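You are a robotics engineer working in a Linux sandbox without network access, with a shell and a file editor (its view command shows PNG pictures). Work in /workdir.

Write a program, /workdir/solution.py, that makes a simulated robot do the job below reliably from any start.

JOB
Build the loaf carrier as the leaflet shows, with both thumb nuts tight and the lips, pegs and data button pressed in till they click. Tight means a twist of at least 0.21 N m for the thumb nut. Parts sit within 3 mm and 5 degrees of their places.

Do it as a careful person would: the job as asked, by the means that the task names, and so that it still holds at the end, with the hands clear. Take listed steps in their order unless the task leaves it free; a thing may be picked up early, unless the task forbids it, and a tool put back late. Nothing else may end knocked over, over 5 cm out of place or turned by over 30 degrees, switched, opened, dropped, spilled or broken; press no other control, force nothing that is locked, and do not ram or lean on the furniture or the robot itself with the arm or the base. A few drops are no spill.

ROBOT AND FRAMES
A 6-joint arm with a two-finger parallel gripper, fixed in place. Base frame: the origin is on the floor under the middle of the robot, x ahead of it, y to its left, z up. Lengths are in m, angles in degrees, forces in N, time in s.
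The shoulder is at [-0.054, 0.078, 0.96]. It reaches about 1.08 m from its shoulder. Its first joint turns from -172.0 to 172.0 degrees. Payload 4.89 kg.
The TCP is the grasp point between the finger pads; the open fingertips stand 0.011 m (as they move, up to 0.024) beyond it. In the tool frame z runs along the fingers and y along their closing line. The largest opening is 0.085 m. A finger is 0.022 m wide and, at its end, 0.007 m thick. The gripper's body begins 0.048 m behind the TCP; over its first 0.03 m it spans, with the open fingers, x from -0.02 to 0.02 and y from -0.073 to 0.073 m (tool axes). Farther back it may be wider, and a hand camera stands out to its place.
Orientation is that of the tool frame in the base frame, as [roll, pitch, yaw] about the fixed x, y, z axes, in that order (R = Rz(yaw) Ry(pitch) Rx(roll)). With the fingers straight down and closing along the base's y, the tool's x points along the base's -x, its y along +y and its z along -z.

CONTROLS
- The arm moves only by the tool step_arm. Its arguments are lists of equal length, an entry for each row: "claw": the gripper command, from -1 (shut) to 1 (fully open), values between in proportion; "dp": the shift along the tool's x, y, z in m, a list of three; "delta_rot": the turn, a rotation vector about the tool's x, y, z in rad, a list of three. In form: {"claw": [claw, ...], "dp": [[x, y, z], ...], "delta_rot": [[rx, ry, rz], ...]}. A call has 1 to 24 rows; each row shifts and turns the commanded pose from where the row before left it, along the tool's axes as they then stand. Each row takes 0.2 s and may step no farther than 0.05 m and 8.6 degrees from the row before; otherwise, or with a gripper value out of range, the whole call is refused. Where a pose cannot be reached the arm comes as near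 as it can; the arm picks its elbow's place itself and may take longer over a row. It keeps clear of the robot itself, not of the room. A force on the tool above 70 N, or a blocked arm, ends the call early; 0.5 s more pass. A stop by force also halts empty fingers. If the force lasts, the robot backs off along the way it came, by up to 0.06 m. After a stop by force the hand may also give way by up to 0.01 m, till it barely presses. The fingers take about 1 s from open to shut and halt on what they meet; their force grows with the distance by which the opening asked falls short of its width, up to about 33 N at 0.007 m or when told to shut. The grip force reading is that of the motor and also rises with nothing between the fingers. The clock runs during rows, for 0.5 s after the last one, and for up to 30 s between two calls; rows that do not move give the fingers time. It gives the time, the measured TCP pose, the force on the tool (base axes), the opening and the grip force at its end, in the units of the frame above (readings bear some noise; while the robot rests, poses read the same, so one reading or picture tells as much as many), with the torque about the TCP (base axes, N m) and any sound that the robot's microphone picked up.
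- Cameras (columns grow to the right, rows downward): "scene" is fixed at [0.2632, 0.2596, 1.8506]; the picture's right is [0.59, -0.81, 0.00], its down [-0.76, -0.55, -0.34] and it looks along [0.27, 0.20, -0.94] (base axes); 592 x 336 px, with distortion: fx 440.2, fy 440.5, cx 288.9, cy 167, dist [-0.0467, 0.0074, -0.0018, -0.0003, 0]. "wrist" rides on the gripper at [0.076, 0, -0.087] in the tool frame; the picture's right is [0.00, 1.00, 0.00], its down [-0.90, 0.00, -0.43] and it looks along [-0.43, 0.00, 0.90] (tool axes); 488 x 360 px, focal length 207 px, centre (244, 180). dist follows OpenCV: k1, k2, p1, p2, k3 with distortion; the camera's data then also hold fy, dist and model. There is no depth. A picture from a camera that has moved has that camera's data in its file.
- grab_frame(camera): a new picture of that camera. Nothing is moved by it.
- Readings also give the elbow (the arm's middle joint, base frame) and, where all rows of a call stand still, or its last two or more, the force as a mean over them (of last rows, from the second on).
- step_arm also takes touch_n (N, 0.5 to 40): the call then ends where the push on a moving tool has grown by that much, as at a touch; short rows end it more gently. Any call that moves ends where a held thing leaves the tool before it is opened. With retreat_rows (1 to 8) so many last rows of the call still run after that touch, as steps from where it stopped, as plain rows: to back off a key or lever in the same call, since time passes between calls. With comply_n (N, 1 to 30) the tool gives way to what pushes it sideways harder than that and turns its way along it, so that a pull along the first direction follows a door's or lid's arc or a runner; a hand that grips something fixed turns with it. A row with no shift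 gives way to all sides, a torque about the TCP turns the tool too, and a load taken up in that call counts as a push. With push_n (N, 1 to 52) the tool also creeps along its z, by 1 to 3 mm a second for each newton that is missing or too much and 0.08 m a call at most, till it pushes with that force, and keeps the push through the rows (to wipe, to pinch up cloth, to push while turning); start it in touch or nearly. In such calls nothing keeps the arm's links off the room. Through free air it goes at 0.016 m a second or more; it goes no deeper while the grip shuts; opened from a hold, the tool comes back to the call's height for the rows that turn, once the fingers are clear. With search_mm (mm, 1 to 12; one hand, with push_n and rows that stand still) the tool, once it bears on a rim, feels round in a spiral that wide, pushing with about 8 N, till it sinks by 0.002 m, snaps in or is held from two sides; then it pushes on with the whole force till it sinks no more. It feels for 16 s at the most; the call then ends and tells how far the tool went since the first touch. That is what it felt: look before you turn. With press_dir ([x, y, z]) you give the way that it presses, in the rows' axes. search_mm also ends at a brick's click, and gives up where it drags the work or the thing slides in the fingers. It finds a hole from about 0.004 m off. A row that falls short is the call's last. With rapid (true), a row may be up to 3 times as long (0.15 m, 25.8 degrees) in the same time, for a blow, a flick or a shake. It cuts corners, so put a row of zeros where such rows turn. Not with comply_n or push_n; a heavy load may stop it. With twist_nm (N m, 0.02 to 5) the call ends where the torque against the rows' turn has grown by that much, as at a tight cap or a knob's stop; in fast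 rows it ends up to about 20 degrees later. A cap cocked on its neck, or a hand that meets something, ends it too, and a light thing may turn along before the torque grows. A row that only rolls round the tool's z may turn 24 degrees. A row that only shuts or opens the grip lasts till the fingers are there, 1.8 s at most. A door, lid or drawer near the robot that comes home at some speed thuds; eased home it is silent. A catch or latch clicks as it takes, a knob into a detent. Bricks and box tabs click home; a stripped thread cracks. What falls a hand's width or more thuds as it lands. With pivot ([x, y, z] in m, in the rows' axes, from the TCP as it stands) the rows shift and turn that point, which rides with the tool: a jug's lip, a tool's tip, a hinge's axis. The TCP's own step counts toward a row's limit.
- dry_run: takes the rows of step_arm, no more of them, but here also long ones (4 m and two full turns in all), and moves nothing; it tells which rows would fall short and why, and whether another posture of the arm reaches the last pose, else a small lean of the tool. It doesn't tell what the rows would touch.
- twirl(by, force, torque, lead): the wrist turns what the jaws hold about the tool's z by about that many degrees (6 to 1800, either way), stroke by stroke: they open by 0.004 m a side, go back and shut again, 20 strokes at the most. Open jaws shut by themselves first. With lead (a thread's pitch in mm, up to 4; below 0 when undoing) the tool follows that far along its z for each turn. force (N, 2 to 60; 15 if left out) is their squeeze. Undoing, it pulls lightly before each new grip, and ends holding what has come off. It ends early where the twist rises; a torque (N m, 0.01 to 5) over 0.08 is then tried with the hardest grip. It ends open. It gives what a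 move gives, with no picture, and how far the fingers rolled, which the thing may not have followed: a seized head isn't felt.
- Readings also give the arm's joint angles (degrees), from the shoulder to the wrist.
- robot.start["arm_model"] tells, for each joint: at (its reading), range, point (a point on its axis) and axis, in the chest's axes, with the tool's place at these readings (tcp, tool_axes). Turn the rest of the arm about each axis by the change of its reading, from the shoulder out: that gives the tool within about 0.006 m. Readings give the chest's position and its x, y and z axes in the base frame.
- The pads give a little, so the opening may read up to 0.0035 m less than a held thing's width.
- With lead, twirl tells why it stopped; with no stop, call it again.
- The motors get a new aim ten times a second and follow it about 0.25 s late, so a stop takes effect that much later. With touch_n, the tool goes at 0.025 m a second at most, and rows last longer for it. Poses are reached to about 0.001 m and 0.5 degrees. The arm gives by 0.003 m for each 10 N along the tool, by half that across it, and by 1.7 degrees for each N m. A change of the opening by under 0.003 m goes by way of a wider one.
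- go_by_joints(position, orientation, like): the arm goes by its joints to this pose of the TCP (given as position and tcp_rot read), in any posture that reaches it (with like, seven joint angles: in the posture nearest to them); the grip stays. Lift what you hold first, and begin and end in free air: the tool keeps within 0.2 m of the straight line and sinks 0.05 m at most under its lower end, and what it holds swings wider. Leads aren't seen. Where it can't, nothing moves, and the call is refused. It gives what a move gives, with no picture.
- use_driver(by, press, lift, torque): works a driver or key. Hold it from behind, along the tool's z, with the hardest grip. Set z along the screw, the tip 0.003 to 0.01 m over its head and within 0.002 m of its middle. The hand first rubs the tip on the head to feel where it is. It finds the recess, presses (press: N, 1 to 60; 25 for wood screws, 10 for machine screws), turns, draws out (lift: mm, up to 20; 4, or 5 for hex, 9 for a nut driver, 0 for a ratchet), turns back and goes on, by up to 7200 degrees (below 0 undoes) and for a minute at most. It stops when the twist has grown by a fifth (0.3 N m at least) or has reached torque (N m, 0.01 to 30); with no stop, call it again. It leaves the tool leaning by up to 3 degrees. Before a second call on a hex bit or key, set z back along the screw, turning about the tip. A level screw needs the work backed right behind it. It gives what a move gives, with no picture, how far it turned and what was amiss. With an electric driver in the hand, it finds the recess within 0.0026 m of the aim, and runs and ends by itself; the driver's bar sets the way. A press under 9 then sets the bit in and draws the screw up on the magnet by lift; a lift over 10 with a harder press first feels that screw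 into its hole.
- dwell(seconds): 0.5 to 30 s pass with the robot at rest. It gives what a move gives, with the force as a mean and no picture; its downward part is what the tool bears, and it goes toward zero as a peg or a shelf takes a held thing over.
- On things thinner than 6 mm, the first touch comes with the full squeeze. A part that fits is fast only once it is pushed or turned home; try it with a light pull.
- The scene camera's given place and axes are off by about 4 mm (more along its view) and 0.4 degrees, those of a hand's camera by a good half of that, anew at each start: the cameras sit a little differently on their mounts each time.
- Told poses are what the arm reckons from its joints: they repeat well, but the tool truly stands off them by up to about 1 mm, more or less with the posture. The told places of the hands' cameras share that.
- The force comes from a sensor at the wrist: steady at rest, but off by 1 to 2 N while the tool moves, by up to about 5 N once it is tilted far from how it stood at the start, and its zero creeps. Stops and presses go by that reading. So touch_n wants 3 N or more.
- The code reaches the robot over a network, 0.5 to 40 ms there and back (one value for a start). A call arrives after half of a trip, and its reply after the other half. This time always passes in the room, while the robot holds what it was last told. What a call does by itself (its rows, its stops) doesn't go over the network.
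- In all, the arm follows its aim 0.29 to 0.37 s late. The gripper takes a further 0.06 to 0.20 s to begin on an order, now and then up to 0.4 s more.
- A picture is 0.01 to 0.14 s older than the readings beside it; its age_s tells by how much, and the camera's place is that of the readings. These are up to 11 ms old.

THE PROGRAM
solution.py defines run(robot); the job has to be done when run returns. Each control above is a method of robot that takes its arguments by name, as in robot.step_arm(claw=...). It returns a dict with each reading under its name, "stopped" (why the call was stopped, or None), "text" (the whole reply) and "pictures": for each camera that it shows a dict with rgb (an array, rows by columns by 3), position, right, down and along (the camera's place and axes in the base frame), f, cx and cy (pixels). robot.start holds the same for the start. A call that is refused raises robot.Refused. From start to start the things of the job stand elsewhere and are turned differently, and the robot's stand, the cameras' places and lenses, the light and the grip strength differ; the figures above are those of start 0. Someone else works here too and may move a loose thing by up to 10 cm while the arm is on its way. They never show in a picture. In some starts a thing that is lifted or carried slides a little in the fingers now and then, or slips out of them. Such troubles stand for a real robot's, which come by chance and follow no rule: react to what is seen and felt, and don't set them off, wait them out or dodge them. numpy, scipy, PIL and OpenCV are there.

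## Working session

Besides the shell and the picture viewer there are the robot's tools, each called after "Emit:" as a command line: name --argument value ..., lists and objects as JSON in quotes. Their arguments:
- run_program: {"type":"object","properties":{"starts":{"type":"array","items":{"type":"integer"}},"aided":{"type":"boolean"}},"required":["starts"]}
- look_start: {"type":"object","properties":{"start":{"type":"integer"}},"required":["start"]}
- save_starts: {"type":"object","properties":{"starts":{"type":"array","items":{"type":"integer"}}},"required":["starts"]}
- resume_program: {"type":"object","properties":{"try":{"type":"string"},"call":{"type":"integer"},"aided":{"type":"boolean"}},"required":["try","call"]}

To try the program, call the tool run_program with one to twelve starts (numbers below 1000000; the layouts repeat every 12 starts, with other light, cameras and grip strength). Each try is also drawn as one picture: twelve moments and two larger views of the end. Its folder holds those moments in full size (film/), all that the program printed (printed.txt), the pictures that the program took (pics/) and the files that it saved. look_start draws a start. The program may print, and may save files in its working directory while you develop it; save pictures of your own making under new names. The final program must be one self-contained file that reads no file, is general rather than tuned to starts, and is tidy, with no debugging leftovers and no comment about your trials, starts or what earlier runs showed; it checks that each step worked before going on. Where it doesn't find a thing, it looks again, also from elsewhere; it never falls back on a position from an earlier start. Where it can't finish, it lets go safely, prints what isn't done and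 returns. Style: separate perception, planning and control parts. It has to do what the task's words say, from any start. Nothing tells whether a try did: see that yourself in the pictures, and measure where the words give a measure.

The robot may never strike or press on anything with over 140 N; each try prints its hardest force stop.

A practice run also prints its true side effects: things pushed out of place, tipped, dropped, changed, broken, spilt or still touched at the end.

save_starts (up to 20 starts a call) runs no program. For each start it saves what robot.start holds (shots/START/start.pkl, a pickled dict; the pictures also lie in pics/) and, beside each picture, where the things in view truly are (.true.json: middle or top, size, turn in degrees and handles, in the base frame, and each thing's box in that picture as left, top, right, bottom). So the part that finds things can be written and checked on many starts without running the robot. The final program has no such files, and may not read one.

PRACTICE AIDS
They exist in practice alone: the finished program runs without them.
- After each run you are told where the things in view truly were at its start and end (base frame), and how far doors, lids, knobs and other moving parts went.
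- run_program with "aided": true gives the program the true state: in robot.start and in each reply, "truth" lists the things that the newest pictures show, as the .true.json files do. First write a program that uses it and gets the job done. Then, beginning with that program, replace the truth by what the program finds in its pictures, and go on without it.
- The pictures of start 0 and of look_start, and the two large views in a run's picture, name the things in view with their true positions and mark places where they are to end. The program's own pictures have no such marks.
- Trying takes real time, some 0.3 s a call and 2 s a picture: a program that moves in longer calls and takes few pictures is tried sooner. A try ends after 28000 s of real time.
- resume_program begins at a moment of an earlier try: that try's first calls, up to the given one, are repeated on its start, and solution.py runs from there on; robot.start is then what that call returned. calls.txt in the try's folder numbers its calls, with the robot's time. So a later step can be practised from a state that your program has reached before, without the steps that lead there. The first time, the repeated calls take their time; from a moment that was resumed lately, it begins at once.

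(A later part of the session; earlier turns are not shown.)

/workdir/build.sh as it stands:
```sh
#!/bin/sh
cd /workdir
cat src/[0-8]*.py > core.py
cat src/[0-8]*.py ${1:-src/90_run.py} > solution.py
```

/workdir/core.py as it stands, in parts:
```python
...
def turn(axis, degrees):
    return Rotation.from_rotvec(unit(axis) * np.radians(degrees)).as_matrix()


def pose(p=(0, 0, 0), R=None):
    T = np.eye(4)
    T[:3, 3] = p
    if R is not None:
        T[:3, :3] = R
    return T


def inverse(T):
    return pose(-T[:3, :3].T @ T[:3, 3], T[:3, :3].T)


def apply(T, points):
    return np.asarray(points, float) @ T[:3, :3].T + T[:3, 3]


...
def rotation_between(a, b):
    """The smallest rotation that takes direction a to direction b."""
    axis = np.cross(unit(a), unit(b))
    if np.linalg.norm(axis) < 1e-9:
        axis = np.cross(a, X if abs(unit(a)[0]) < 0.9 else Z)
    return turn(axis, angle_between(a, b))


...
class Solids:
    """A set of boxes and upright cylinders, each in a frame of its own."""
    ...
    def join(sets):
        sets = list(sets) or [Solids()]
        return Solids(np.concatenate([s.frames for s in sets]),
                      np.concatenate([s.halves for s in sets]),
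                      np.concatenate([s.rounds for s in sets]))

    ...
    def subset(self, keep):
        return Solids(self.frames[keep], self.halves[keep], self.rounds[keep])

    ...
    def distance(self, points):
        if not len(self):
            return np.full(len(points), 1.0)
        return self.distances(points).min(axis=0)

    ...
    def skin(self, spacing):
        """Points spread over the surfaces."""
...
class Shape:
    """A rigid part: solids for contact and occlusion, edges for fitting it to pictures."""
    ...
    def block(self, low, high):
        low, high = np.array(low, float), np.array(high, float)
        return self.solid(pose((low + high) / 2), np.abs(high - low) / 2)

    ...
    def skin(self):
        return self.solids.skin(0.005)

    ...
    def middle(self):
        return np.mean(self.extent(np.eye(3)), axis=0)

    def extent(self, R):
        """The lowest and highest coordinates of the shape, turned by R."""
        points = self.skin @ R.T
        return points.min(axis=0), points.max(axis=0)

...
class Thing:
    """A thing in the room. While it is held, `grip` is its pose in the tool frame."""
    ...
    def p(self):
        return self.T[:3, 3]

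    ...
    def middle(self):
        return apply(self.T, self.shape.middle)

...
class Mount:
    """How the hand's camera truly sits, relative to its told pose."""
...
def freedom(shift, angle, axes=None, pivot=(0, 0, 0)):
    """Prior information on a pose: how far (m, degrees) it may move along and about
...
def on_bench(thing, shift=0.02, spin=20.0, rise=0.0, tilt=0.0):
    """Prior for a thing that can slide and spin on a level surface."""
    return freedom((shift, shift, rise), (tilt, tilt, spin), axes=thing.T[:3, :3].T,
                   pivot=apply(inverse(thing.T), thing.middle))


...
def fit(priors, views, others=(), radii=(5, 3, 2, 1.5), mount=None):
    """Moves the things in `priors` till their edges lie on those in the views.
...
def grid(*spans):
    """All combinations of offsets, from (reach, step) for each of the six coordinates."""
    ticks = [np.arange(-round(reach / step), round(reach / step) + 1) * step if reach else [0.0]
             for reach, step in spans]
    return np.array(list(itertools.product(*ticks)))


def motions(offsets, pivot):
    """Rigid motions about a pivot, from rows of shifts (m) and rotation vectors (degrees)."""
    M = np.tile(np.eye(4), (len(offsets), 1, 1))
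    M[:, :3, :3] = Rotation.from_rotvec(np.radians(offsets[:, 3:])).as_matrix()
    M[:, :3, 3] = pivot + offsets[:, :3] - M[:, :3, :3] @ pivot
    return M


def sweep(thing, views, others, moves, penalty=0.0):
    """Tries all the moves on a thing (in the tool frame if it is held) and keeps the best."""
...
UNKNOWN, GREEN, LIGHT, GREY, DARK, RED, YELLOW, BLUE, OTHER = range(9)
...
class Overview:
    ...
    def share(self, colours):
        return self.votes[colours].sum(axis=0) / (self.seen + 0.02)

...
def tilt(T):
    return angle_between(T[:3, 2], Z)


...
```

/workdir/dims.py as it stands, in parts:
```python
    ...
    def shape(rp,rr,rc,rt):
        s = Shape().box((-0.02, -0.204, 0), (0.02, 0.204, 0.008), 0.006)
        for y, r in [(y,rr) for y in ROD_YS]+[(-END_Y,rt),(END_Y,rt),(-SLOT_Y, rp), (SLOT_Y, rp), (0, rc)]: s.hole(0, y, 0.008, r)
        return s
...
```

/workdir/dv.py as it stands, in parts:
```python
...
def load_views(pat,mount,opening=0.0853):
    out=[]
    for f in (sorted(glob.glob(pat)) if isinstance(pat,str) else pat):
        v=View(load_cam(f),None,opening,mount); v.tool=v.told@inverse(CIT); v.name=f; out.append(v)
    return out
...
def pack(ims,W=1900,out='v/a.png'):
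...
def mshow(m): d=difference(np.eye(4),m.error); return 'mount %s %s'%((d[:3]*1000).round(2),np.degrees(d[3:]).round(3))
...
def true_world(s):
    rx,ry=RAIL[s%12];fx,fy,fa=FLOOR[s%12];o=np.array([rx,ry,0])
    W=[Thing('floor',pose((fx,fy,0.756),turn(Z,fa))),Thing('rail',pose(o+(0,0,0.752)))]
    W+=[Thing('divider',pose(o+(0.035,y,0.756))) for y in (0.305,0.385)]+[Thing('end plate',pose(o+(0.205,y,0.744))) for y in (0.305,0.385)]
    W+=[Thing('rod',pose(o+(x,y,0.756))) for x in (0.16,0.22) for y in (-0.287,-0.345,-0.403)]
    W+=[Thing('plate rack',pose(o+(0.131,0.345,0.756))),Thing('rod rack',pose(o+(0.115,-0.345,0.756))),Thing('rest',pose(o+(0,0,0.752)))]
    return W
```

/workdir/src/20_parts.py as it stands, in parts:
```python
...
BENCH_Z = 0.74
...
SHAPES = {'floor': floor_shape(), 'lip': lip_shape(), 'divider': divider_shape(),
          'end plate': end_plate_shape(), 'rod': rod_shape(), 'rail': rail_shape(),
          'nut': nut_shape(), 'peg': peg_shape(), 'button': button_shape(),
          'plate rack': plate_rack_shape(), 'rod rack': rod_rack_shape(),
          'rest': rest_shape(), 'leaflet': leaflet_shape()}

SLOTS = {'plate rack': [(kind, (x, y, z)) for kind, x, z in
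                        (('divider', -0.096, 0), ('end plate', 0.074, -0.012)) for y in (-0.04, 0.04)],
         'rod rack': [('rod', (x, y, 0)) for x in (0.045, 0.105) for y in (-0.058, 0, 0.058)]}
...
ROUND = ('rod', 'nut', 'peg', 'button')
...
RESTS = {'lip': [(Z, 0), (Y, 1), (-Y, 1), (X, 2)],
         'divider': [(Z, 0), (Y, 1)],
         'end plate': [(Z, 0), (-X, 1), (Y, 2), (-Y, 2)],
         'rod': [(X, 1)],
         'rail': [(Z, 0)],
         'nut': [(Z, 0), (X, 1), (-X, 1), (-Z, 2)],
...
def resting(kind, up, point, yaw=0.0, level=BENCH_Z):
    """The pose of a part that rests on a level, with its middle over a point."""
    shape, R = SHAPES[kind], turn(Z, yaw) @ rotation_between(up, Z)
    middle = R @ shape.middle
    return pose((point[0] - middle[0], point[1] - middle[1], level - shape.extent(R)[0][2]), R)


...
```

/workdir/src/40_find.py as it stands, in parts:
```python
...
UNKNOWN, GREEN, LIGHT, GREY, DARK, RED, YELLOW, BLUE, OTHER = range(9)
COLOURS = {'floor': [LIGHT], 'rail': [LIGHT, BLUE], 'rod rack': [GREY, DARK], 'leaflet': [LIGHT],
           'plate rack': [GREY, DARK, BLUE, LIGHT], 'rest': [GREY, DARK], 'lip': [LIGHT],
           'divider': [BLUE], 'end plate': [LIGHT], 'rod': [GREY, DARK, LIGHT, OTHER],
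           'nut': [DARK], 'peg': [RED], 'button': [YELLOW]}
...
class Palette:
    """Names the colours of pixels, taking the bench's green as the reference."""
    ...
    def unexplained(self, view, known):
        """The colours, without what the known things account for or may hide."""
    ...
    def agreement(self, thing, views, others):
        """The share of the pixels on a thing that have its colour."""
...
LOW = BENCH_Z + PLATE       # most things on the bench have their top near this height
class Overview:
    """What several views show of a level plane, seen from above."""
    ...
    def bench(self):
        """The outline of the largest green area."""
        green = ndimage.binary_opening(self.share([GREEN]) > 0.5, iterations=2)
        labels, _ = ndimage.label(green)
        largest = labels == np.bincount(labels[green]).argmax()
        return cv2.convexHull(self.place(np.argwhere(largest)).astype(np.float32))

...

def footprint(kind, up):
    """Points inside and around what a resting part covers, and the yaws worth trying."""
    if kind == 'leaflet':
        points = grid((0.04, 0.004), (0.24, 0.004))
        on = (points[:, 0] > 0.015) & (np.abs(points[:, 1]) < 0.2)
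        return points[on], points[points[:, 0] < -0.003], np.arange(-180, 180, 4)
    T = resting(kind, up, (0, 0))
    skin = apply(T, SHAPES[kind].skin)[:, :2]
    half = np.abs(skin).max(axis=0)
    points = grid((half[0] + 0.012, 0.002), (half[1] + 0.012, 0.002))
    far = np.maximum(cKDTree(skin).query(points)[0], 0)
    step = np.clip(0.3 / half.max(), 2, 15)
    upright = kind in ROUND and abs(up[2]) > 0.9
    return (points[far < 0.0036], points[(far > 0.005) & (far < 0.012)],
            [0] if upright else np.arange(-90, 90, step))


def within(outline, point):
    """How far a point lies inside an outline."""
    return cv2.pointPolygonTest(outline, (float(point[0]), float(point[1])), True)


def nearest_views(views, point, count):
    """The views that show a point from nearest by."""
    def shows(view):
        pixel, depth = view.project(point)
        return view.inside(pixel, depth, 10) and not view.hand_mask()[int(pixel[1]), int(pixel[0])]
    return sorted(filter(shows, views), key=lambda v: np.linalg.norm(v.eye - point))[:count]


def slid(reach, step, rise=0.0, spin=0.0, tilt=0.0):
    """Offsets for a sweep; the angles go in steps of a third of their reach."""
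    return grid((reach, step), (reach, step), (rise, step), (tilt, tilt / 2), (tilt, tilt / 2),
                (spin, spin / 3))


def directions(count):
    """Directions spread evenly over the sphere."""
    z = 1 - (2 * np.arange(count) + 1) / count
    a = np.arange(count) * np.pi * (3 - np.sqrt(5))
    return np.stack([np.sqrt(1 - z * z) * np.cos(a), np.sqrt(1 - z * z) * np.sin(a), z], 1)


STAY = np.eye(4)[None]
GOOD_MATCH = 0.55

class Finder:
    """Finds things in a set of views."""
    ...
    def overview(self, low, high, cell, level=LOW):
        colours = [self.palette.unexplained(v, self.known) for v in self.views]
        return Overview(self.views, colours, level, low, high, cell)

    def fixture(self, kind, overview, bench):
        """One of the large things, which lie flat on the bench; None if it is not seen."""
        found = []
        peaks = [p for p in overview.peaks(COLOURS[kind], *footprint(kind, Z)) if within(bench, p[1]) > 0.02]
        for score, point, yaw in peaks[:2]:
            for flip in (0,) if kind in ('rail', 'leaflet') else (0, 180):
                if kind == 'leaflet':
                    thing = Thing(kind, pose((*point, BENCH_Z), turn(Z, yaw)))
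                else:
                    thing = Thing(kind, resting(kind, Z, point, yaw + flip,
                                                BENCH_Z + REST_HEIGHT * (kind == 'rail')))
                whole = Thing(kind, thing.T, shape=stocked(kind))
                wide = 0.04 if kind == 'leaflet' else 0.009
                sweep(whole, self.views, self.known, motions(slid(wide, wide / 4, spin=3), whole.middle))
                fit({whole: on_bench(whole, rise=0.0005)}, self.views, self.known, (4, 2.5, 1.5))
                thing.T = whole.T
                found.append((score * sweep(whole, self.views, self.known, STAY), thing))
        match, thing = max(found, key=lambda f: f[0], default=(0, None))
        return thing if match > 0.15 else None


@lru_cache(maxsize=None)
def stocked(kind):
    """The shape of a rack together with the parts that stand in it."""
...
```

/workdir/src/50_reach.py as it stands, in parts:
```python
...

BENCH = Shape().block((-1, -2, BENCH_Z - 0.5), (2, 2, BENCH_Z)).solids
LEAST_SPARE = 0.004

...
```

View /workdir/v/a.png

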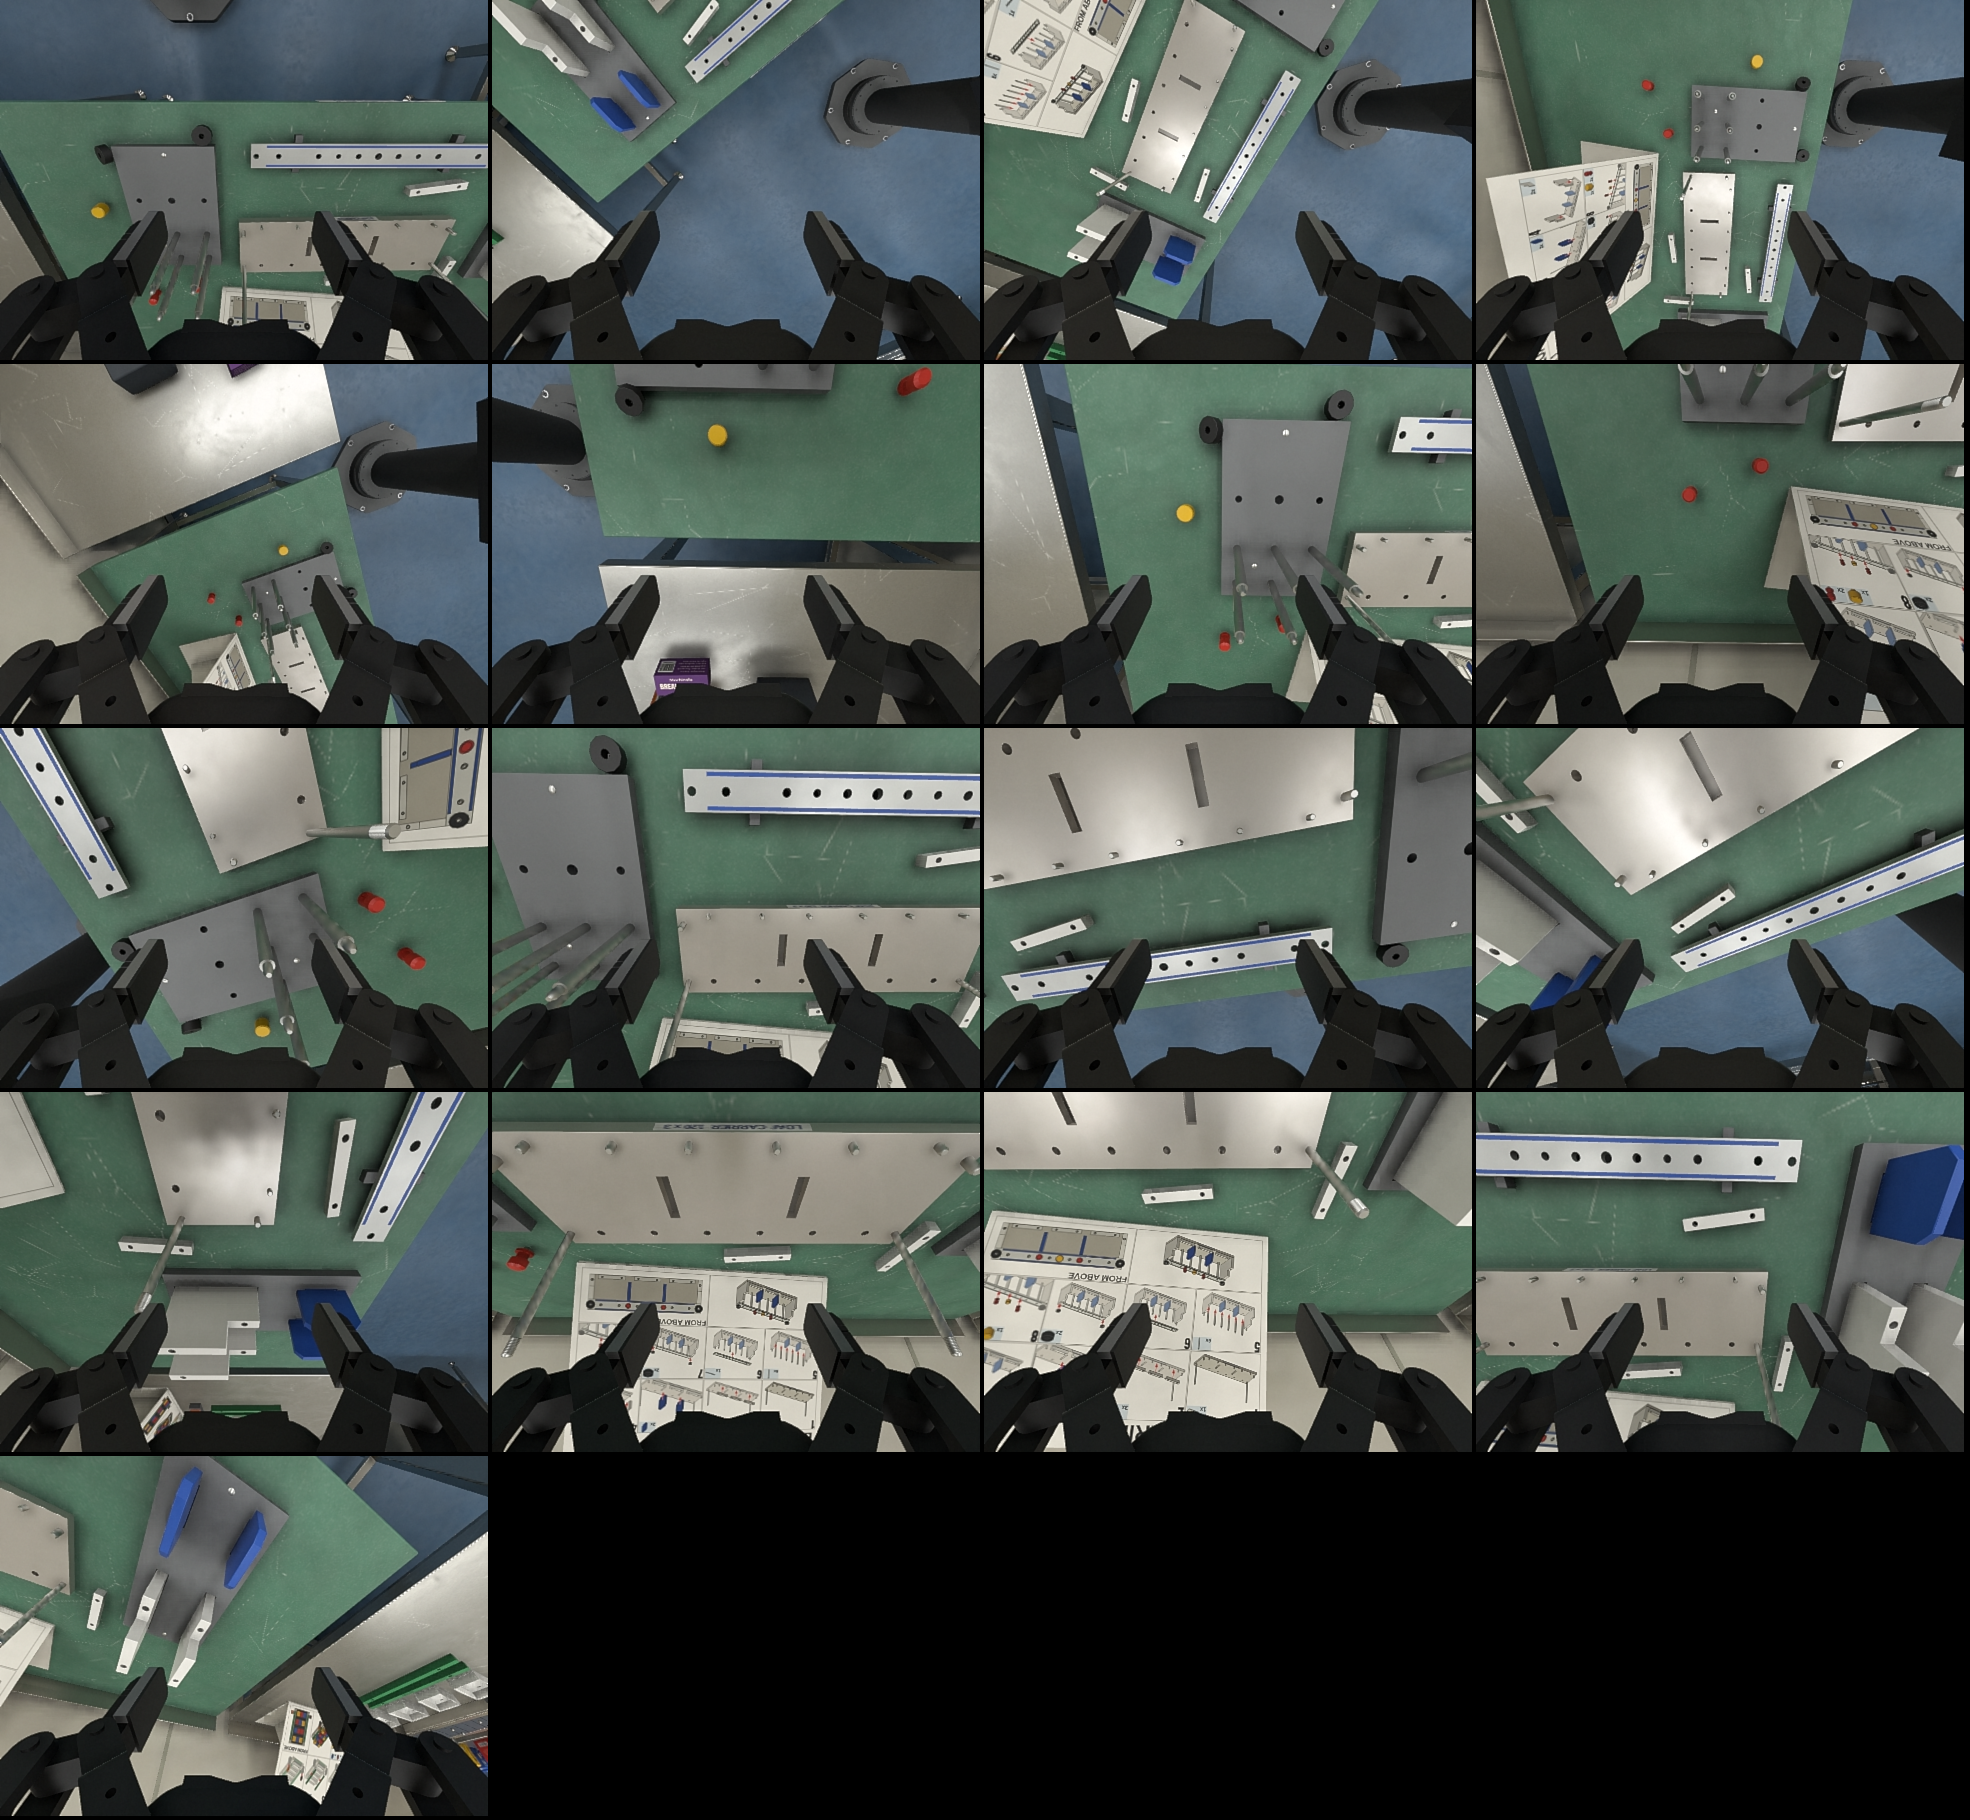

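```bash
cd /workdir; python - <<'P'
s=open('src/40_find.py').read()
i=s.index('@lru_cache(maxsize=None)\ndef stocked')
new='''    def parts(self, kind, count, overview, bench):
        """Up to `count` loose parts of a kind, the best matches first."""
        peaks = []
        for up in {tuple(np.abs(up)) for up, _ in RESTS[kind]}:
            peaks += overview.peaks(COLOURS[kind], *footprint(kind, up))
        spots, found = [], []
        for score, point, _ in sorted(peaks, key=lambda peak: -peak[0]):
            if within(bench, point) > 0 and all(np.linalg.norm(point - s) > 0.02 for s in spots):
                spots.append(point)
        for point in spots[:count + 4]:
            if sum(t.match > GOOD_MATCH for t in found) >= count:
                break
            if all(t.solids().distance([(*point, t.middle[2])])[0] > 0.004 for t in found):
                thing = self.identify(kind, point)
                if thing and thing.match > POOR_MATCH:
                    rivals = [t for t in found if overlap(thing, [t]) > 0.003]
                    if all(t.match < thing.match for t in rivals):
                        found = [t for t in found if t not in rivals] + [thing]
        return sorted(found, key=lambda t: -t.match)[:count]

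    def identify(self, kind, point):
        """Works out how a part lies that is seen near a point of the bench."""
        views = nearest_views(self.views, np.r_[point, LOW], 5)
        if not views:
            return None
        colours = [self.palette.unexplained(v, self.known) for v in views]
        others = self._around(point, views)
        options = []
        for level, (up, _) in itertools.product(levels(point, others), RESTS[kind]):
            low, high = SHAPES[kind].extent(rotation_between(up, Z))
            reach = (high - low).max() / 2 + 0.04
            local = Overview(views, colours, level + 0.7 * (high - low)[2], point - reach,
                             point + reach, 0.002)
            peaks = [p for p in local.peaks(COLOURS[kind], *footprint(kind, tuple(up)))
                     if np.linalg.norm(p[1] - point) < 0.025]
            for (_, centre, yaw), flip in itertools.product(peaks[:1], flips(kind, up)):
                thing = Thing(kind, resting(kind, up, centre, yaw + flip, level))
                spin = 0 if is_upright_round(kind, up) else min(24, 0.25 / reach ** 1.5 / 2)
                moves = motions(slid(0.0075, 0.0015, spin=spin), thing.middle)
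                options.append((sweep(thing, views, others, moves), thing))
        options = [t for _, t in sorted(options, key=lambda o: -o[0])[:4]]
        for thing in options:
            fit({thing: on_bench(thing, 0.003, 5, 0.0005)}, views, others, (2, 1.5, 1.2))
            self.rate(thing, views, others)
        best = max(options, key=lambda t: t.match, default=None)
        if best and POOR_MATCH / 2 < best.match < FINE_MATCH:
            leaning = self._leaning(best, views, others)
            if leaning.match > best.match + 0.08:
                return leaning
        return best

    def _leaning(self, guess, views, others):
        """The best match among the poses in which a part leans on something."""
        kind, options = guess.kind, []
        if kind in ROUND:
            turns = [rotation_between(Z, d) for d in directions(90)]
        else:
            turns = [guess.T[:3, :3] @ turn(X, a) @ turn(Y, b)
                     for a in (-20, -10, 0, 10, 20) for b in (-30, 0, 30)]
        for R in turns:
            thing = Thing(kind, pose(guess.middle - R @ guess.shape.middle, R))
            moves = motions(slid(0.005, 0.0025, rise=0.005), thing.middle)
            options.append((sweep(thing, views[:3], others, moves), thing))
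        options = [t for _, t in sorted(options, key=lambda o: -o[0])[:5]]
        for thing in options:
            for reach, angle in ((0.003, 10), (0.001, 4)):
                sweep(thing, views, others, motions(slid(reach, reach / 2, reach), thing.middle))
                sweep(thing, views, others, motions(grid(*[(0, 1)] * 3, *[(angle, angle / 2)] * 3),
                                                    thing.middle))
            fit({thing: freedom(0.003, 6, pivot=thing.shape.middle)}, views, others, (2, 1.5, 1.2))
            self.rate(thing, views, others)
        return max(options, key=lambda t: t.match)

    def _around(self, point, views):
        """The known things that are near a point or may hide it."""
        target = np.r_[point, LOW]
        rays = np.vstack([np.linspace(target, v.eye, 12) for v in views])
        return [t for t in self.known if t.solids().distance(rays).min() < 0.07]

    def rate(self, thing, views, others):
        """Sets a thing's `match`: how well its edges, its colour and the room it needs agree."""
        colour = min(self.palette.agreement(thing, views, others) / 0.7, 1)
        room = np.clip(1.3 - overlap(thing, others) / 0.006, 0.3, 1)
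        thing.match = sweep(thing, views, others, STAY) * colour * room
        return thing.match


def overlap(thing, others):
    """How deep a thing would stand in the bench or in other things."""
    solids = Solids.join([BENCH] + [t.solids() for t in others if t is not thing])
    return max(0.0, -solids.near(thing.middle, 0.25).distance(apply(thing.T, thing.shape.skin)).min())


def levels(point, others):
    """The heights of the surfaces near a point that a part could rest on."""
    heights = [BENCH_Z]
    for thing in others:
        if thing.kind in ('floor', 'rail', 'rod rack', 'plate rack', 'lip'):
            top = apply(thing.T, thing.shape.solids.subset([0]).skin(1.0))[:, 2].max()
            near = thing.solids().distance([(*point, top - 0.002)])[0]
            if near < 0.012 and all(abs(top - h) > 0.002 for h in heights):
                heights.append(top)
            if near < -0.0019 and thing.kind != 'lip' and inside_rim(thing, point) > 0.02:
                heights = [top]
    return heights


def inside_rim(thing, point):
    """How far a point lies inside the outline of a flat thing."""
    local = apply(inverse(thing.T), (*point, thing.p[2]))
    return (thing.shape.solids.halves[0, :2] - np.abs(local[:2])).min()


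def is_upright_round(kind, up):
    return kind in ROUND and abs(up[2]) > 0.9


def flips(kind, up):
    """The turns that leave a part's footprint about the same, but not the part."""
    return (0, 180) if kind == 'end plate' or (kind == 'divider' and up[1]) else (0,)


'''
s=s[:i].rstrip('\n')+'\n\n'+new+s[i:]
s=s.replace("GOOD_MATCH = 0.55","POOR_MATCH, GOOD_MATCH, FINE_MATCH = 0.3, 0.5, 0.6")
s=s.replace('''def footprint(kind, up):''','''@lru_cache(maxsize=None)
def footprint(kind, up):''').replace("footprint(kind, Z)","footprint(kind, (0, 0, 1))")
s=s.replace('''    upright = kind in ROUND and abs(up[2]) > 0.9
''','').replace("[0] if upright else","[0] if is_upright_round(kind, up) else")
s=s.replace("'rod rack': [GREY, DARK]","'rod rack': [GREY]").replace("'plate rack': [GREY, DARK, BLUE, LIGHT]","'plate rack': [GREY]")
s=s.replace("def fixture(self, kind, overview, bench):","def fixture(self, kind, overview, bench):")
s=s.replace("peaks = [p for p in overview.peaks(COLOURS[kind], *footprint(kind, (0, 0, 1))) if within(bench, p[1]) > 0.02]",
"""colours = COLOURS[kind] + {'rod rack': [DARK], 'plate rack': [DARK, BLUE, LIGHT]}.get(kind, [])
        peaks = [p for p in overview.peaks(colours, *footprint(kind, (0, 0, 1)))
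                 if within(bench, p[1]) > 0.02]""")
open('src/40_find.py','w').write(s)
s=open('src/50_reach.py').read()
b="BENCH = Shape().block((-1, -2, BENCH_Z - 0.5), (2, 2, BENCH_Z)).solids\n"
s=s.replace(b,''); open('src/50_reach.py','w').write(s)
s=open('src/20_parts.py').read()
s=s.replace("SLOTS = {'plate",b+"\nSLOTS = {'plate"); open('src/20_parts.py','w').write(s)
P
./build.sh e6.py
cat > t9.py <<'P'
from dv import *
import time,sys,pickle
for s in map(int,sys.argv[1:]):
    m=Mount(); A=load_views(f'runs/016_start{s}/pics/*_wrist.png',m); V=A[1:5]; P=Palette(V); W=[]; t0=time.time()
    F=Finder(P,V,W); bench=F.overview((0.1,-1.1),(1.3,1.2),0.004).bench()
    for k in ('floor','rail','rod rack','plate rack','leaflet'):
        t=F.fixture(k,F.overview((0.1,-1.1),(1.3,1.2),0.004),bench)
        W.append(t); W+=[Thing(p,t.T@pose(sl)) for p,sl in SLOTS.get(k,())]
        if k=='rail': W.append(Thing('rest',t.T))
    t1=time.time()
    pr={t:on_bench(t,rise=0.002,tilt=0.1) for t in W if t.kind in('floor','rail','rod rack','plate rack','end plate')}
    fit(pr,A,W,mount=m,radii=(5,3,2,2,1.5,1.5))
    pr={t:on_bench(t,0.004,2,rise=0.002) for t in W if t.kind in('divider','rod','rest','leaflet')}
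    fit(pr,A,W,radii=(5,3,2,1.5,1.5))
    T={t.kind:t for t in true_world(s)}
    print(s,mshow(m),'%.1f %.1f'%(t1-t0,time.time()-t1),*[(t.kind,((t.p-T[t.kind].p)*1000).round(1)) for t in W if t.kind in('floor','rail','rod rack','plate rack','rest')])
    pickle.dump((m.error,[(t.kind,t.T) for t in W],bench),open(f'/tmp/fix{s}.pkl','wb'))
P
python t9.py 12 13 14 15 16 17 & python t9.py 18 19 20 21 22 23; wait
```

```text
12 mount [-1.11  0.15 -1.56] [ 0.069 -0.073  0.209] 8.7 2.3 ('floor', array([ 0. , -0.2,  0.6])) ('rail', array([-0.6, -0. , -0.4])) ('rest', array([-0.2,  0.2, -1. ])) ('rod rack', array([-0.3, -0. , -0.8])) ('plate rack', array([ 0.6,  0. , -0.5]))
13 mount [-1.46  0.87 -2.22] [-0.196  0.072  0.048] 8.0 2.1 ('floor', array([ 0.2, -0.7, -0.1])) ('rail', array([-0.4, -0. , -1.4])) ('rest', array([ 0. ,  0.2, -1.9])) ('rod rack', array([-0.2, -0.3, -1.5])) ('plate rack', array([ 0.9,  0.1, -1.6]))
14 mount [-1.8  -0.83 -5.04] [ 0.061 -0.203 -0.058] 8.2 2.1 ('floor', array([-0.1,  0.1, -1.1])) ('rail', array([-6. ,  1.6, -8.8])) ('rest', array([ 0.4,  0.1, -2.7])) ('rod rack', array([ 0.2, -0.1, -2.9])) ('plate rack', array([ 0.8,  0.5, -2.4]))
15 mount [ 0.07 -0.44 -3.42] [ 0.105 -0.082 -0.036] 7.7 2.0 ('floor', array([-0.8,  0. , -0.1])) ('rail', array([-0.8, -0.2, -1.3])) ('rest', array([-0.3, -0.4, -1.5])) ('rod rack', array([-0.6, -0.1, -1.1])) ('plate rack', array([ 1.1, -0.2, -1.3]))
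16 mount [-0.44 -0.24  0.82] [ 0.135 -0.089  0.113] 7.1 1.9 ('floor', array([-0.3,  0.8,  0.3])) ('rail', array([-0.2,  0.8, -0.3])) ('rest', array([ 0.1,  1. , -0.9])) ('rod rack', array([-0.3,  0.8, -1.1])) ('plate rack', array([ 0.9,  0.8, -0.7]))
17 mount [-0.77 -1.08 -2.98] [ 0.05  -0.084 -0.085] 7.5 2.0 ('floor', array([ 0.5, -1.5, -0.6])) ('rail', array([ 0.5, -1. , -1.6])) ('rest', array([ 0.9, -1.4, -2. ])) ('rod rack', array([-0. , -0.9, -1.3])) ('plate rack', array([ 2.2, -1.3, -2.2]))
18 mount [2.17 0.88 1.24] [-0.008  0.129 -0.017] 8.3 2.1 ('floor', array([ 0.6, -0.5,  0.6])) ('rail', array([ 0.6, -0.2, -0.5])) ('rest', array([ 0.9, -0. , -1.1])) ('rod rack', array([ 0.5, -0.1, -1. ])) ('plate rack', array([ 1.7, -0.1, -0.6]))
19 mount [-1.2  -3.09 -4.24] [-0.235  0.115 -0.175] 8.5 2.2 ('floor', array([-0.5, -0.9,  0.6])) ('rail', array([-0.6, -1. , -0.3])) ('rest', array([-0.1, -1.2, -0.9])) ('rod rack', array([-0.5, -1.2, -0.2])) ('plate rack', array([ 0.6, -0.8, -0.7]))
20 mount [-0.37  1.28 -0.74] [ 0.031  0.004 -0.042] 7.9 2.1 ('floor', array([1., 1., 1.])) ('rail', array([ 0.6,  0.5, -0.4])) ('rest', array([ 1.1,  0.8, -0.9])) ('rod rack', array([ 0.6,  0.1, -0.8])) ('plate rack', array([ 1.7,  0.8, -0.2]))
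21 mount [ 1.44 -4.25  0.47] [-0.017  0.094  0.092] 8.2 2.0 ('floor', array([ 1.9, -1.1,  0.4])) ('rail', array([ 1.4, -0.7, -1.2])) ('rest', array([ 1.9, -0.6, -1.8])) ('rod rack', array([ 1.4, -1. , -0.9])) ('plate rack', array([ 2.7, -0.2, -1.1]))
22 mount [ 0.07  0.63 -6.17] [-0.054 -0.12   0.049] 7.5 1.9 ('floor', array([-0.2,  1.1,  0.9])) ('rail', array([ 0.2,  0.3, -0.6])) ('rest', array([ 0.7,  0.9, -1.2])) ('rod rack', array([ 0.5,  0.4, -1.1])) ('plate rack', array([ 1.2,  0.7, -0.3]))
23 mount [-0.39 -0.38  0.01] [-0.164  0.154 -0.151] 7.5 1.9 ('floor', array([-0.2, -0.6,  0.8])) ('rail', array([ 0.5, -0.9, -0.1])) ('rest', array([ 1.4, -0.8, -0.5])) ('rod rack', array([ 0.3, -1. , -0.4])) ('plate rack', array([ 1.7, -0.6, -0.5]))
```

```bash
cd /workdir; python - <<'P'
s=open('t9.py').read()
s=s.replace("""pr={t:on_bench(t,rise=0.002,tilt=0.1) for t in W if t.kind in('floor','rail','rod rack','plate rack','end plate')}""","""for t in W: t.T=pose((*t.p[:2],round(t.p[2],9) if t.kind=='leaflet' else {'rail':0.752,'rest':0.752,'end plate':0.744}.get(t.kind,0.756)),t.T[:3,:3])
    pr={t:on_bench(t,rise=0.00005,tilt=0.01) for t in W if t.kind in('floor','rod rack','plate rack','end plate')}""")
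s=s.replace("""    pr={t:on_bench(t,0.004,2,rise=0.002) for t in W if t.kind in('divider','rod','rest','leaflet')}
    fit(pr,A,W,radii=(5,3,2,1.5,1.5))""","""    for t in W:
        if t not in pr:
            vs=nearest_views(A,t.middle,6); sweep(t,vs,W,motions(slid(0.006,0.001,spin=0 if t.kind=='rod' else 0.9),t.middle)); fit({t:on_bench(t,0.002,1)},vs,W,(2,1.5,1.2))""")
open('t9.py','w').write(s)
P
python t9.py 12 13 14 15 16 17 & python t9.py 18 19 20 21 22 23; wait
cat > t10.py <<'P'
from dv import *
import time,sys,pickle
exec(open('oracle.txt').read())
ims=[]
for s in map(int,sys.argv[2:]):
    m=Mount(); A=load_views(f'runs/016_start{s}/pics/*_wrist.png',m); P=Palette(A[1:5]); t0=time.time()
    m.error,W,bench=pickle.load(open(f'/tmp/fix{s}.pkl','rb')); W=[Thing(*w) for w in W]
    F=Finder(P,A,W); out=[]; row=[]
    for k,n in (('lip',3),('nut',2),('peg',2),('button',1)):
        ts=F.parts(k,n,F.overview(bench.min(0)[0]-0.03,bench.max(0)[0]+0.03,0.003),bench); W+=ts
        ref=[l[:2] for l in LIPS[s%12]] if k=='lip' else SMALL[s%12][{'nut':0,'peg':2,'button':4}[k]:][:n]
        for t in ts:
            d=np.linalg.norm(np.array(ref)-t.middle[:2],axis=1).min()
            out.append('%s%s %.2f z%.0f t%.0f'%(k[:3],' BAD%.0f'%(d*1000) if d>0.009 else '',t.match,(t.middle[2]-0.74)*1000,tilt(t.T)))
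        if len(ts)<n: out.append('MISSING '+k)
    print(s,'%.0fs'%(time.time()-t0),' | '.join(out))
    pickle.dump((m.error,[(t.kind,t.T) for t in W],bench),open(f'/tmp/all{s}.pkl','wb'))
P
python t10.py a 12 13 14 15 16 17 & python t10.py b 18 19 20 21 22 23; wait
```

```text
12 mount [-1.05  0.09 -1.67] [ 0.055 -0.081  0.213] 6.1 1.9 ('floor', array([ 0.1, -0.2,  0.3])) ('rail', array([-0.4,  0. , -0. ])) ('rest', array([-0.1,  0. , -0. ])) ('rod rack', array([-0.2,  0.2, -0.1])) ('plate rack', array([ 0.6, -0.1, -0. ]))
13 mount [-1.27  1.31 -2.89] [-0.183  0.053  0.036] 5.8 1.8 ('floor', array([ 0.2, -0.7,  0.2])) ('rail', array([-0.2,  0.2, -0. ])) ('rest', array([ 0. , -0.2, -0. ])) ('rod rack', array([-0.1, -0.2, -0.1])) ('plate rack', array([ 1.1, -0.3, -0.1]))
14 mount [-1.59  0.   -6.82] [ 0.087 -0.239 -0.045] 6.1 1.7 ('floor', array([0. , 0.2, 0.3])) ('rail', array([ 0.3,  0.2, -0. ])) ('rest', array([ 0.5, -0.2, -0. ])) ('rod rack', array([ 0.3,  0. , -0.1])) ('plate rack', array([ 1. , -0.1, -0. ]))
15 mount [ 0.14 -0.16 -4.08] [ 0.104 -0.084 -0.05 ] 5.8 1.8 ('floor', array([-0.8,  0.1,  0.2])) ('rail', array([-0.6, -0.3, -0. ])) ('rest', array([ 0. , -0.5, -0. ])) ('rod rack', array([-0.5, -0. , -0.1])) ('plate rack', array([ 1. , -0.5, -0. ]))
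16 mount [-0.33 -0.15  0.45] [ 0.13  -0.099  0.095] 5.9 1.8 ('floor', array([-0.2,  0.8,  0.2])) ('rail', array([-0.2,  0.8,  0. ])) ('rest', array([ 0.2,  0.8, -0. ])) ('rod rack', array([-0.3,  1. , -0.1])) ('plate rack', array([ 0.9,  0.6, -0. ]))
17 mount [-0.66 -0.3  -4.02] [ 0.082 -0.094 -0.098] 6.2 1.9 ('floor', array([ 0.6, -1.5,  0.2])) ('rail', array([ 0.7, -1. , -0. ])) ('rest', array([ 1. , -1.5, -0. ])) ('rod rack', array([ 0.1, -0.9, -0. ])) ('plate rack', array([ 2.3, -1.8, -0.1]))
18 mount [2.23 0.75 1.12] [-0.029  0.123 -0.023] 5.9 1.8 ('floor', array([ 0.6, -0.4,  0.3])) ('rail', array([ 0.6, -0.3, -0. ])) ('rest', array([ 0.9, -0.5, -0. ])) ('rod rack', array([ 0.6,  0. , -0.1])) ('plate rack', array([ 1.7, -0.4, -0. ]))
19 mount [-1.17 -3.1  -4.36] [-0.247  0.104 -0.164] 6.1 1.8 ('floor', array([-0.4, -0.9,  0.2])) ('rail', array([-0.5, -0.9, -0. ])) ('rest', array([ 0. , -1.1, -0. ])) ('rod rack', array([-0.5, -1.1, -0. ])) ('plate rack', array([ 0.7, -1.1, -0. ]))
20 mount [-0.36  0.93 -0.64] [-0.01   0.001 -0.025] 5.9 1.9 ('floor', array([1.1, 1. , 0.3])) ('rail', array([ 0.6,  0.7, -0. ])) ('rest', array([ 1.1,  0.5, -0. ])) ('rod rack', array([ 0.6,  0.4, -0.1])) ('plate rack', array([ 1.6,  0.6, -0. ]))
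21 mount [ 1.39 -4.08  0.21] [-0.002  0.101  0.11 ] 6.1 1.9 ('floor', array([ 1.9, -1.1,  0.3])) ('rail', array([ 1.6, -0.6, -0. ])) ('rest', array([ 2.1, -1.4, -0. ])) ('rod rack', array([ 1.5, -0.8, -0.1])) ('plate rack', array([ 2.7, -0.7, -0.1]))
22 mount [ 0.15  0.42 -6.1 ] [-0.065 -0.129  0.052] 6.3 1.7 ('floor', array([-0.2,  1.2,  0.3])) ('rail', array([ 0.3,  0.6, -0. ])) ('rest', array([ 0.9,  0.5, -0. ])) ('rod rack', array([ 0.6,  0.6, -0.2])) ('plate rack', array([ 1.1,  0.4, -0. ]))
23 mount [-0.44 -0.74  0.15] [-0.214  0.164 -0.141] 6.3 1.6 ('floor', array([-0.1, -0.6,  0.2])) ('rail', array([ 0.6, -0.9, -0. ])) ('rest', array([ 1.3, -0.5, -0. ])) ('rod rack', array([ 0.5, -0.7, -0.1])) ('plate rack', array([ 1.7, -1.1, -0. ]))
12 8s lip 0.86 z8 t0 | lip 0.81 z8 t0 | lip 0.67 z8 t0 | nut 0.73 z9 t0 | nut 0.69 z9 t0 | peg 0.72 z18 t0 | peg 0.68 z18 t0 | but 0.80 z12 t0
13 8s lip 0.87 z7 t0 | lip 0.76 z7 t0 | lip BAD121 0.43 z13 t35 | nut 0.81 z9 t0 | nut 0.81 z9 t0 | peg 0.83 z17 t0 | peg 0.56 z10 t90 | but 0.86 z12 t0
14 5s lip 0.86 z7 t0 | lip 0.81 z8 t0 | lip 0.76 z8 t0 | nut 0.79 z9 t0 | nut 0.70 z8 t0 | peg 0.75 z17 t0 | peg 0.72 z17 t0 | but 0.80 z11 t0
15 6s lip 0.88 z7 t0 | lip 0.87 z8 t0 | lip 0.79 z8 t0 | nut 0.84 z25 t0 | nut 0.83 z9 t0 | peg 0.73 z17 t0 | peg 0.72 z17 t0 | but 0.86 z12 t0
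16 7s lip 0.89 z8 t0 | lip 0.84 z8 t0 | lip 0.80 z7 t0 | nut 0.80 z9 t0 | nut 0.79 z9 t0 | peg 0.77 z18 t0 | peg 0.76 z18 t0 | but 0.86 z12 t0
17 5s lip 0.85 z8 t0 | lip 0.85 z8 t0 | lip 0.83 z7 t0 | nut 0.82 z26 t0 | nut 0.81 z10 t0 | peg 0.73 z18 t0 | peg 0.71 z18 t0 | but 0.87 z11 t0
18 6s lip 0.83 z7 t0 | lip 0.77 z8 t0 | MISSING lip | nut 0.76 z9 t0 | nut 0.76 z11 t35 | peg 0.71 z17 t0 | peg 0.67 z17 t0 | but 0.88 z12 t0
19 5s lip 0.91 z8 t0 | lip 0.87 z8 t0 | lip 0.69 z8 t0 | nut 0.73 z9 t0 | nut 0.67 z9 t0 | peg 0.73 z17 t0 | peg 0.73 z18 t0 | but 0.86 z11 t0
20 8s lip 0.88 z7 t0 | lip 0.86 z7 t0 | lip BAD462 0.36 z10 t106 | nut 0.73 z23 t1 | nut 0.56 z9 t180 | peg 0.72 z17 t0 | peg 0.68 z18 t0 | but 0.83 z11 t0
21 6s lip 0.86 z7 t0 | lip 0.59 z6 t0 | lip BAD483 0.39 z7 t90 | nut 0.74 z9 t0 | nut 0.67 z9 t0 | peg 0.72 z17 t0 | peg 0.69 z10 t90 | but 0.83 z11 t0
22 6s lip 0.86 z7 t0 | lip 0.74 z7 t0 | lip 0.68 z8 t0 | nut 0.75 z10 t19 | nut 0.70 z9 t0 | peg 0.68 z18 t180 | peg 0.67 z17 t0 | but 0.81 z11 t0
23 8s lip 0.84 z7 t0 | lip 0.81 z7 t0 | MISSING lip | nut 0.82 z9 t0 | nut 0.63 z22 t10 | peg 0.75 z18 t0 | peg 0.72 z17 t0 | but 0.84 z11 t0
```

```bash
cd /workdir; cat > t11.py <<'P'
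from dv import *
import time,sys,pickle
exec(open('oracle.txt').read())
ims=[]
for s in (13,18,20,21,23):
    m=Mount(); A=load_views(f'runs/016_start{s}/pics/*_wrist.png',m); P=Palette(A[1:5])
    m.error,W,bench=pickle.load(open(f'/tmp/fix{s}.pkl','rb')); W=[Thing(*w) for w in W]
    F=Finder(P,A,W); o=F.overview(bench.min(0)[0]-0.03,bench.max(0)[0]+0.03,0.003)
    print(s,LIPS[s%12])
    for up in ((0,0,1),(0,1,0),(1,0,0)): print('  ',[(round(float(a),2),b.round(3).tolist(),c) for a,b,c in o.peaks(COLOURS['lip'],*footprint('lip',up)) if within(bench,b)>0][:5])
    ims.append(cv2.resize(np.dstack([o.share([LIGHT]),o.share([GREY,DARK]),o.share([OTHER])])[::-1,::-1]*255,None,fx=1.5,fy=1.5).astype(np.uint8))
pack(ims,W=2100)
P
python t11.py
```

```text
13 [(0.622, 0.502, -87.0), (0.883, 0.589, -84.0), (0.85, 0.217, 82.0)]
   [(0.73, [0.88, 0.59], np.float64(3.75)), (0.68, [0.85, 0.218], np.float64(-8.75)), (0.64, [0.622, 0.5], np.float64(3.75)), (0.6, [0.733, 0.587], np.float64(-90.0)), (0.54, [0.808, 0.536], np.float64(3.75))]
   [(0.83, [1.063, 0.083], np.float64(0.0)), (0.72, [0.694, 0.587], np.float64(0.0)), (0.67, [0.877, 0.623], np.float64(15.0)), (0.65, [0.91, 0.491], np.float64(-60.0)), (0.65, [0.853, 0.254], np.float64(0.0))]
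   [(0.72, [0.88, 0.587], np.float64(3.75)), (0.65, [0.85, 0.218], np.float64(-8.75)), (0.63, [0.736, 0.584], np.float64(-90.0)), (0.61, [0.622, 0.5], np.float64(3.75)), (0.57, [0.805, 0.536], np.float64(3.75))]
18 [(0.836, 0.648, 176.0), (0.852, 0.441, 95.0), (0.617, 0.55, -81.0)]
   [(0.73, [0.851, 0.442], np.float64(3.75)), (0.64, [0.617, 0.55], np.float64(10.0)), (0.61, [0.944, 0.538], np.float64(-33.75)), (0.59, [0.803, 0.547], np.float64(-2.5)), (0.58, [0.734, 0.592], np.float64(-90.0))]
   [(0.69, [0.692, 0.589], np.float64(0.0)), (0.67, [0.854, 0.406], np.float64(0.0)), (0.66, [0.92, 0.505], np.float64(-45.0)), (0.64, [0.848, 0.475], np.float64(15.0)), (0.63, [0.695, 0.517], np.float64(-90.0))]
   [(0.71, [0.851, 0.442], np.float64(3.75)), (0.64, [0.941, 0.535], np.float64(-33.75)), (0.63, [0.734, 0.589], np.float64(-90.0)), (0.61, [0.617, 0.547], np.float64(10.0)), (0.61, [0.803, 0.547], np.float64(-2.5))]
20 [(0.514, 0.541, -98.0), (0.398, 0.597, -74.0), (0.519, 0.366, -69.0)]
   [(0.7, [0.398, 0.598], np.float64(16.25)), (0.68, [0.515, 0.544], np.float64(-8.75)), (0.55, [0.644, 0.685], np.float64(-90.0)), (0.55, [0.617, 0.682], np.float64(-83.75)), (0.53, [0.686, 0.634], np.float64(3.75))]
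   [(0.84, [1.019, 0.169], np.float64(0.0)), (0.68, [0.962, 0.562], np.float64(0.0)), (0.68, [0.575, 0.682], np.float64(0.0)), (0.64, [0.389, 0.631], np.float64(0.0)), (0.63, [0.65, 0.592], np.float64(-90.0))]
   [(0.67, [0.398, 0.598], np.float64(16.25)), (0.64, [0.515, 0.544], np.float64(-8.75)), (0.61, [0.617, 0.682], np.float64(-90.0)), (0.59, [0.644, 0.682], np.float64(85.0)), (0.57, [0.686, 0.634], np.float64(3.75))]
21 [(0.655, 0.358, -172.0), (0.462, 0.259, -74.0), (0.356, 0.229, 88.0)]
   [(0.69, [0.358, 0.228], np.float64(-2.5)), (0.66, [0.463, 0.258], np.float64(16.25)), (0.58, [0.658, 0.357], np.float64(-83.75)), (0.55, [0.952, -0.009], np.float64(3.75)), (0.54, [0.637, 0.249], np.float64(-2.5))]
   [(0.68, [0.955, -0.045], np.float64(-90.0)), (0.65, [0.61, 0.21], np.float64(-90.0)), (0.65, [0.919, 0.345], np.float64(0.0)), (0.63, [0.919, 0.36], np.float64(0.0)), (0.62, [0.691, 0.36], np.float64(-90.0))]
   [(0.65, [0.358, 0.228], np.float64(-2.5)), (0.63, [0.463, 0.258], np.float64(16.25)), (0.58, [0.952, -0.009], np.float64(3.75)), (0.56, [0.955, -0.03], np.float64(3.75)), (0.56, [0.637, 0.252], np.float64(-2.5))]
23 [(0.502, 0.565, 94.0), (0.464, 0.477, -93.0), (0.531, 0.272, -98.0)]
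   [(0.66, [0.503, 0.562], np.float64(3.75)), (0.65, [0.464, 0.478], np.float64(-2.5)), (0.58, [0.62, 0.556], np.float64(-90.0)), (0.55, [0.653, 0.553], np.float64(85.0)), (0.55, [0.692, 0.502], np.float64(-2.5))]
   [(0.71, [0.581, 0.556], np.float64(0.0)), (0.61, [0.692, 0.547], np.float64(0.0)), (0.6, [0.5, 0.601], np.float64(15.0)), (0.59, [0.503, 0.547], np.float64(15.0)), (0.59, [0.464, 0.493], np.float64(0.0))]
   [(0.64, [0.5, 0.565], np.float64(3.75)), (0.62, [0.464, 0.478], np.float64(-2.5)), (0.62, [0.623, 0.553], np.float64(-90.0)), (0.59, [0.653, 0.553], np.float64(85.0)), (0.57, [0.692, 0.502], np.float64(-2.5))]
```

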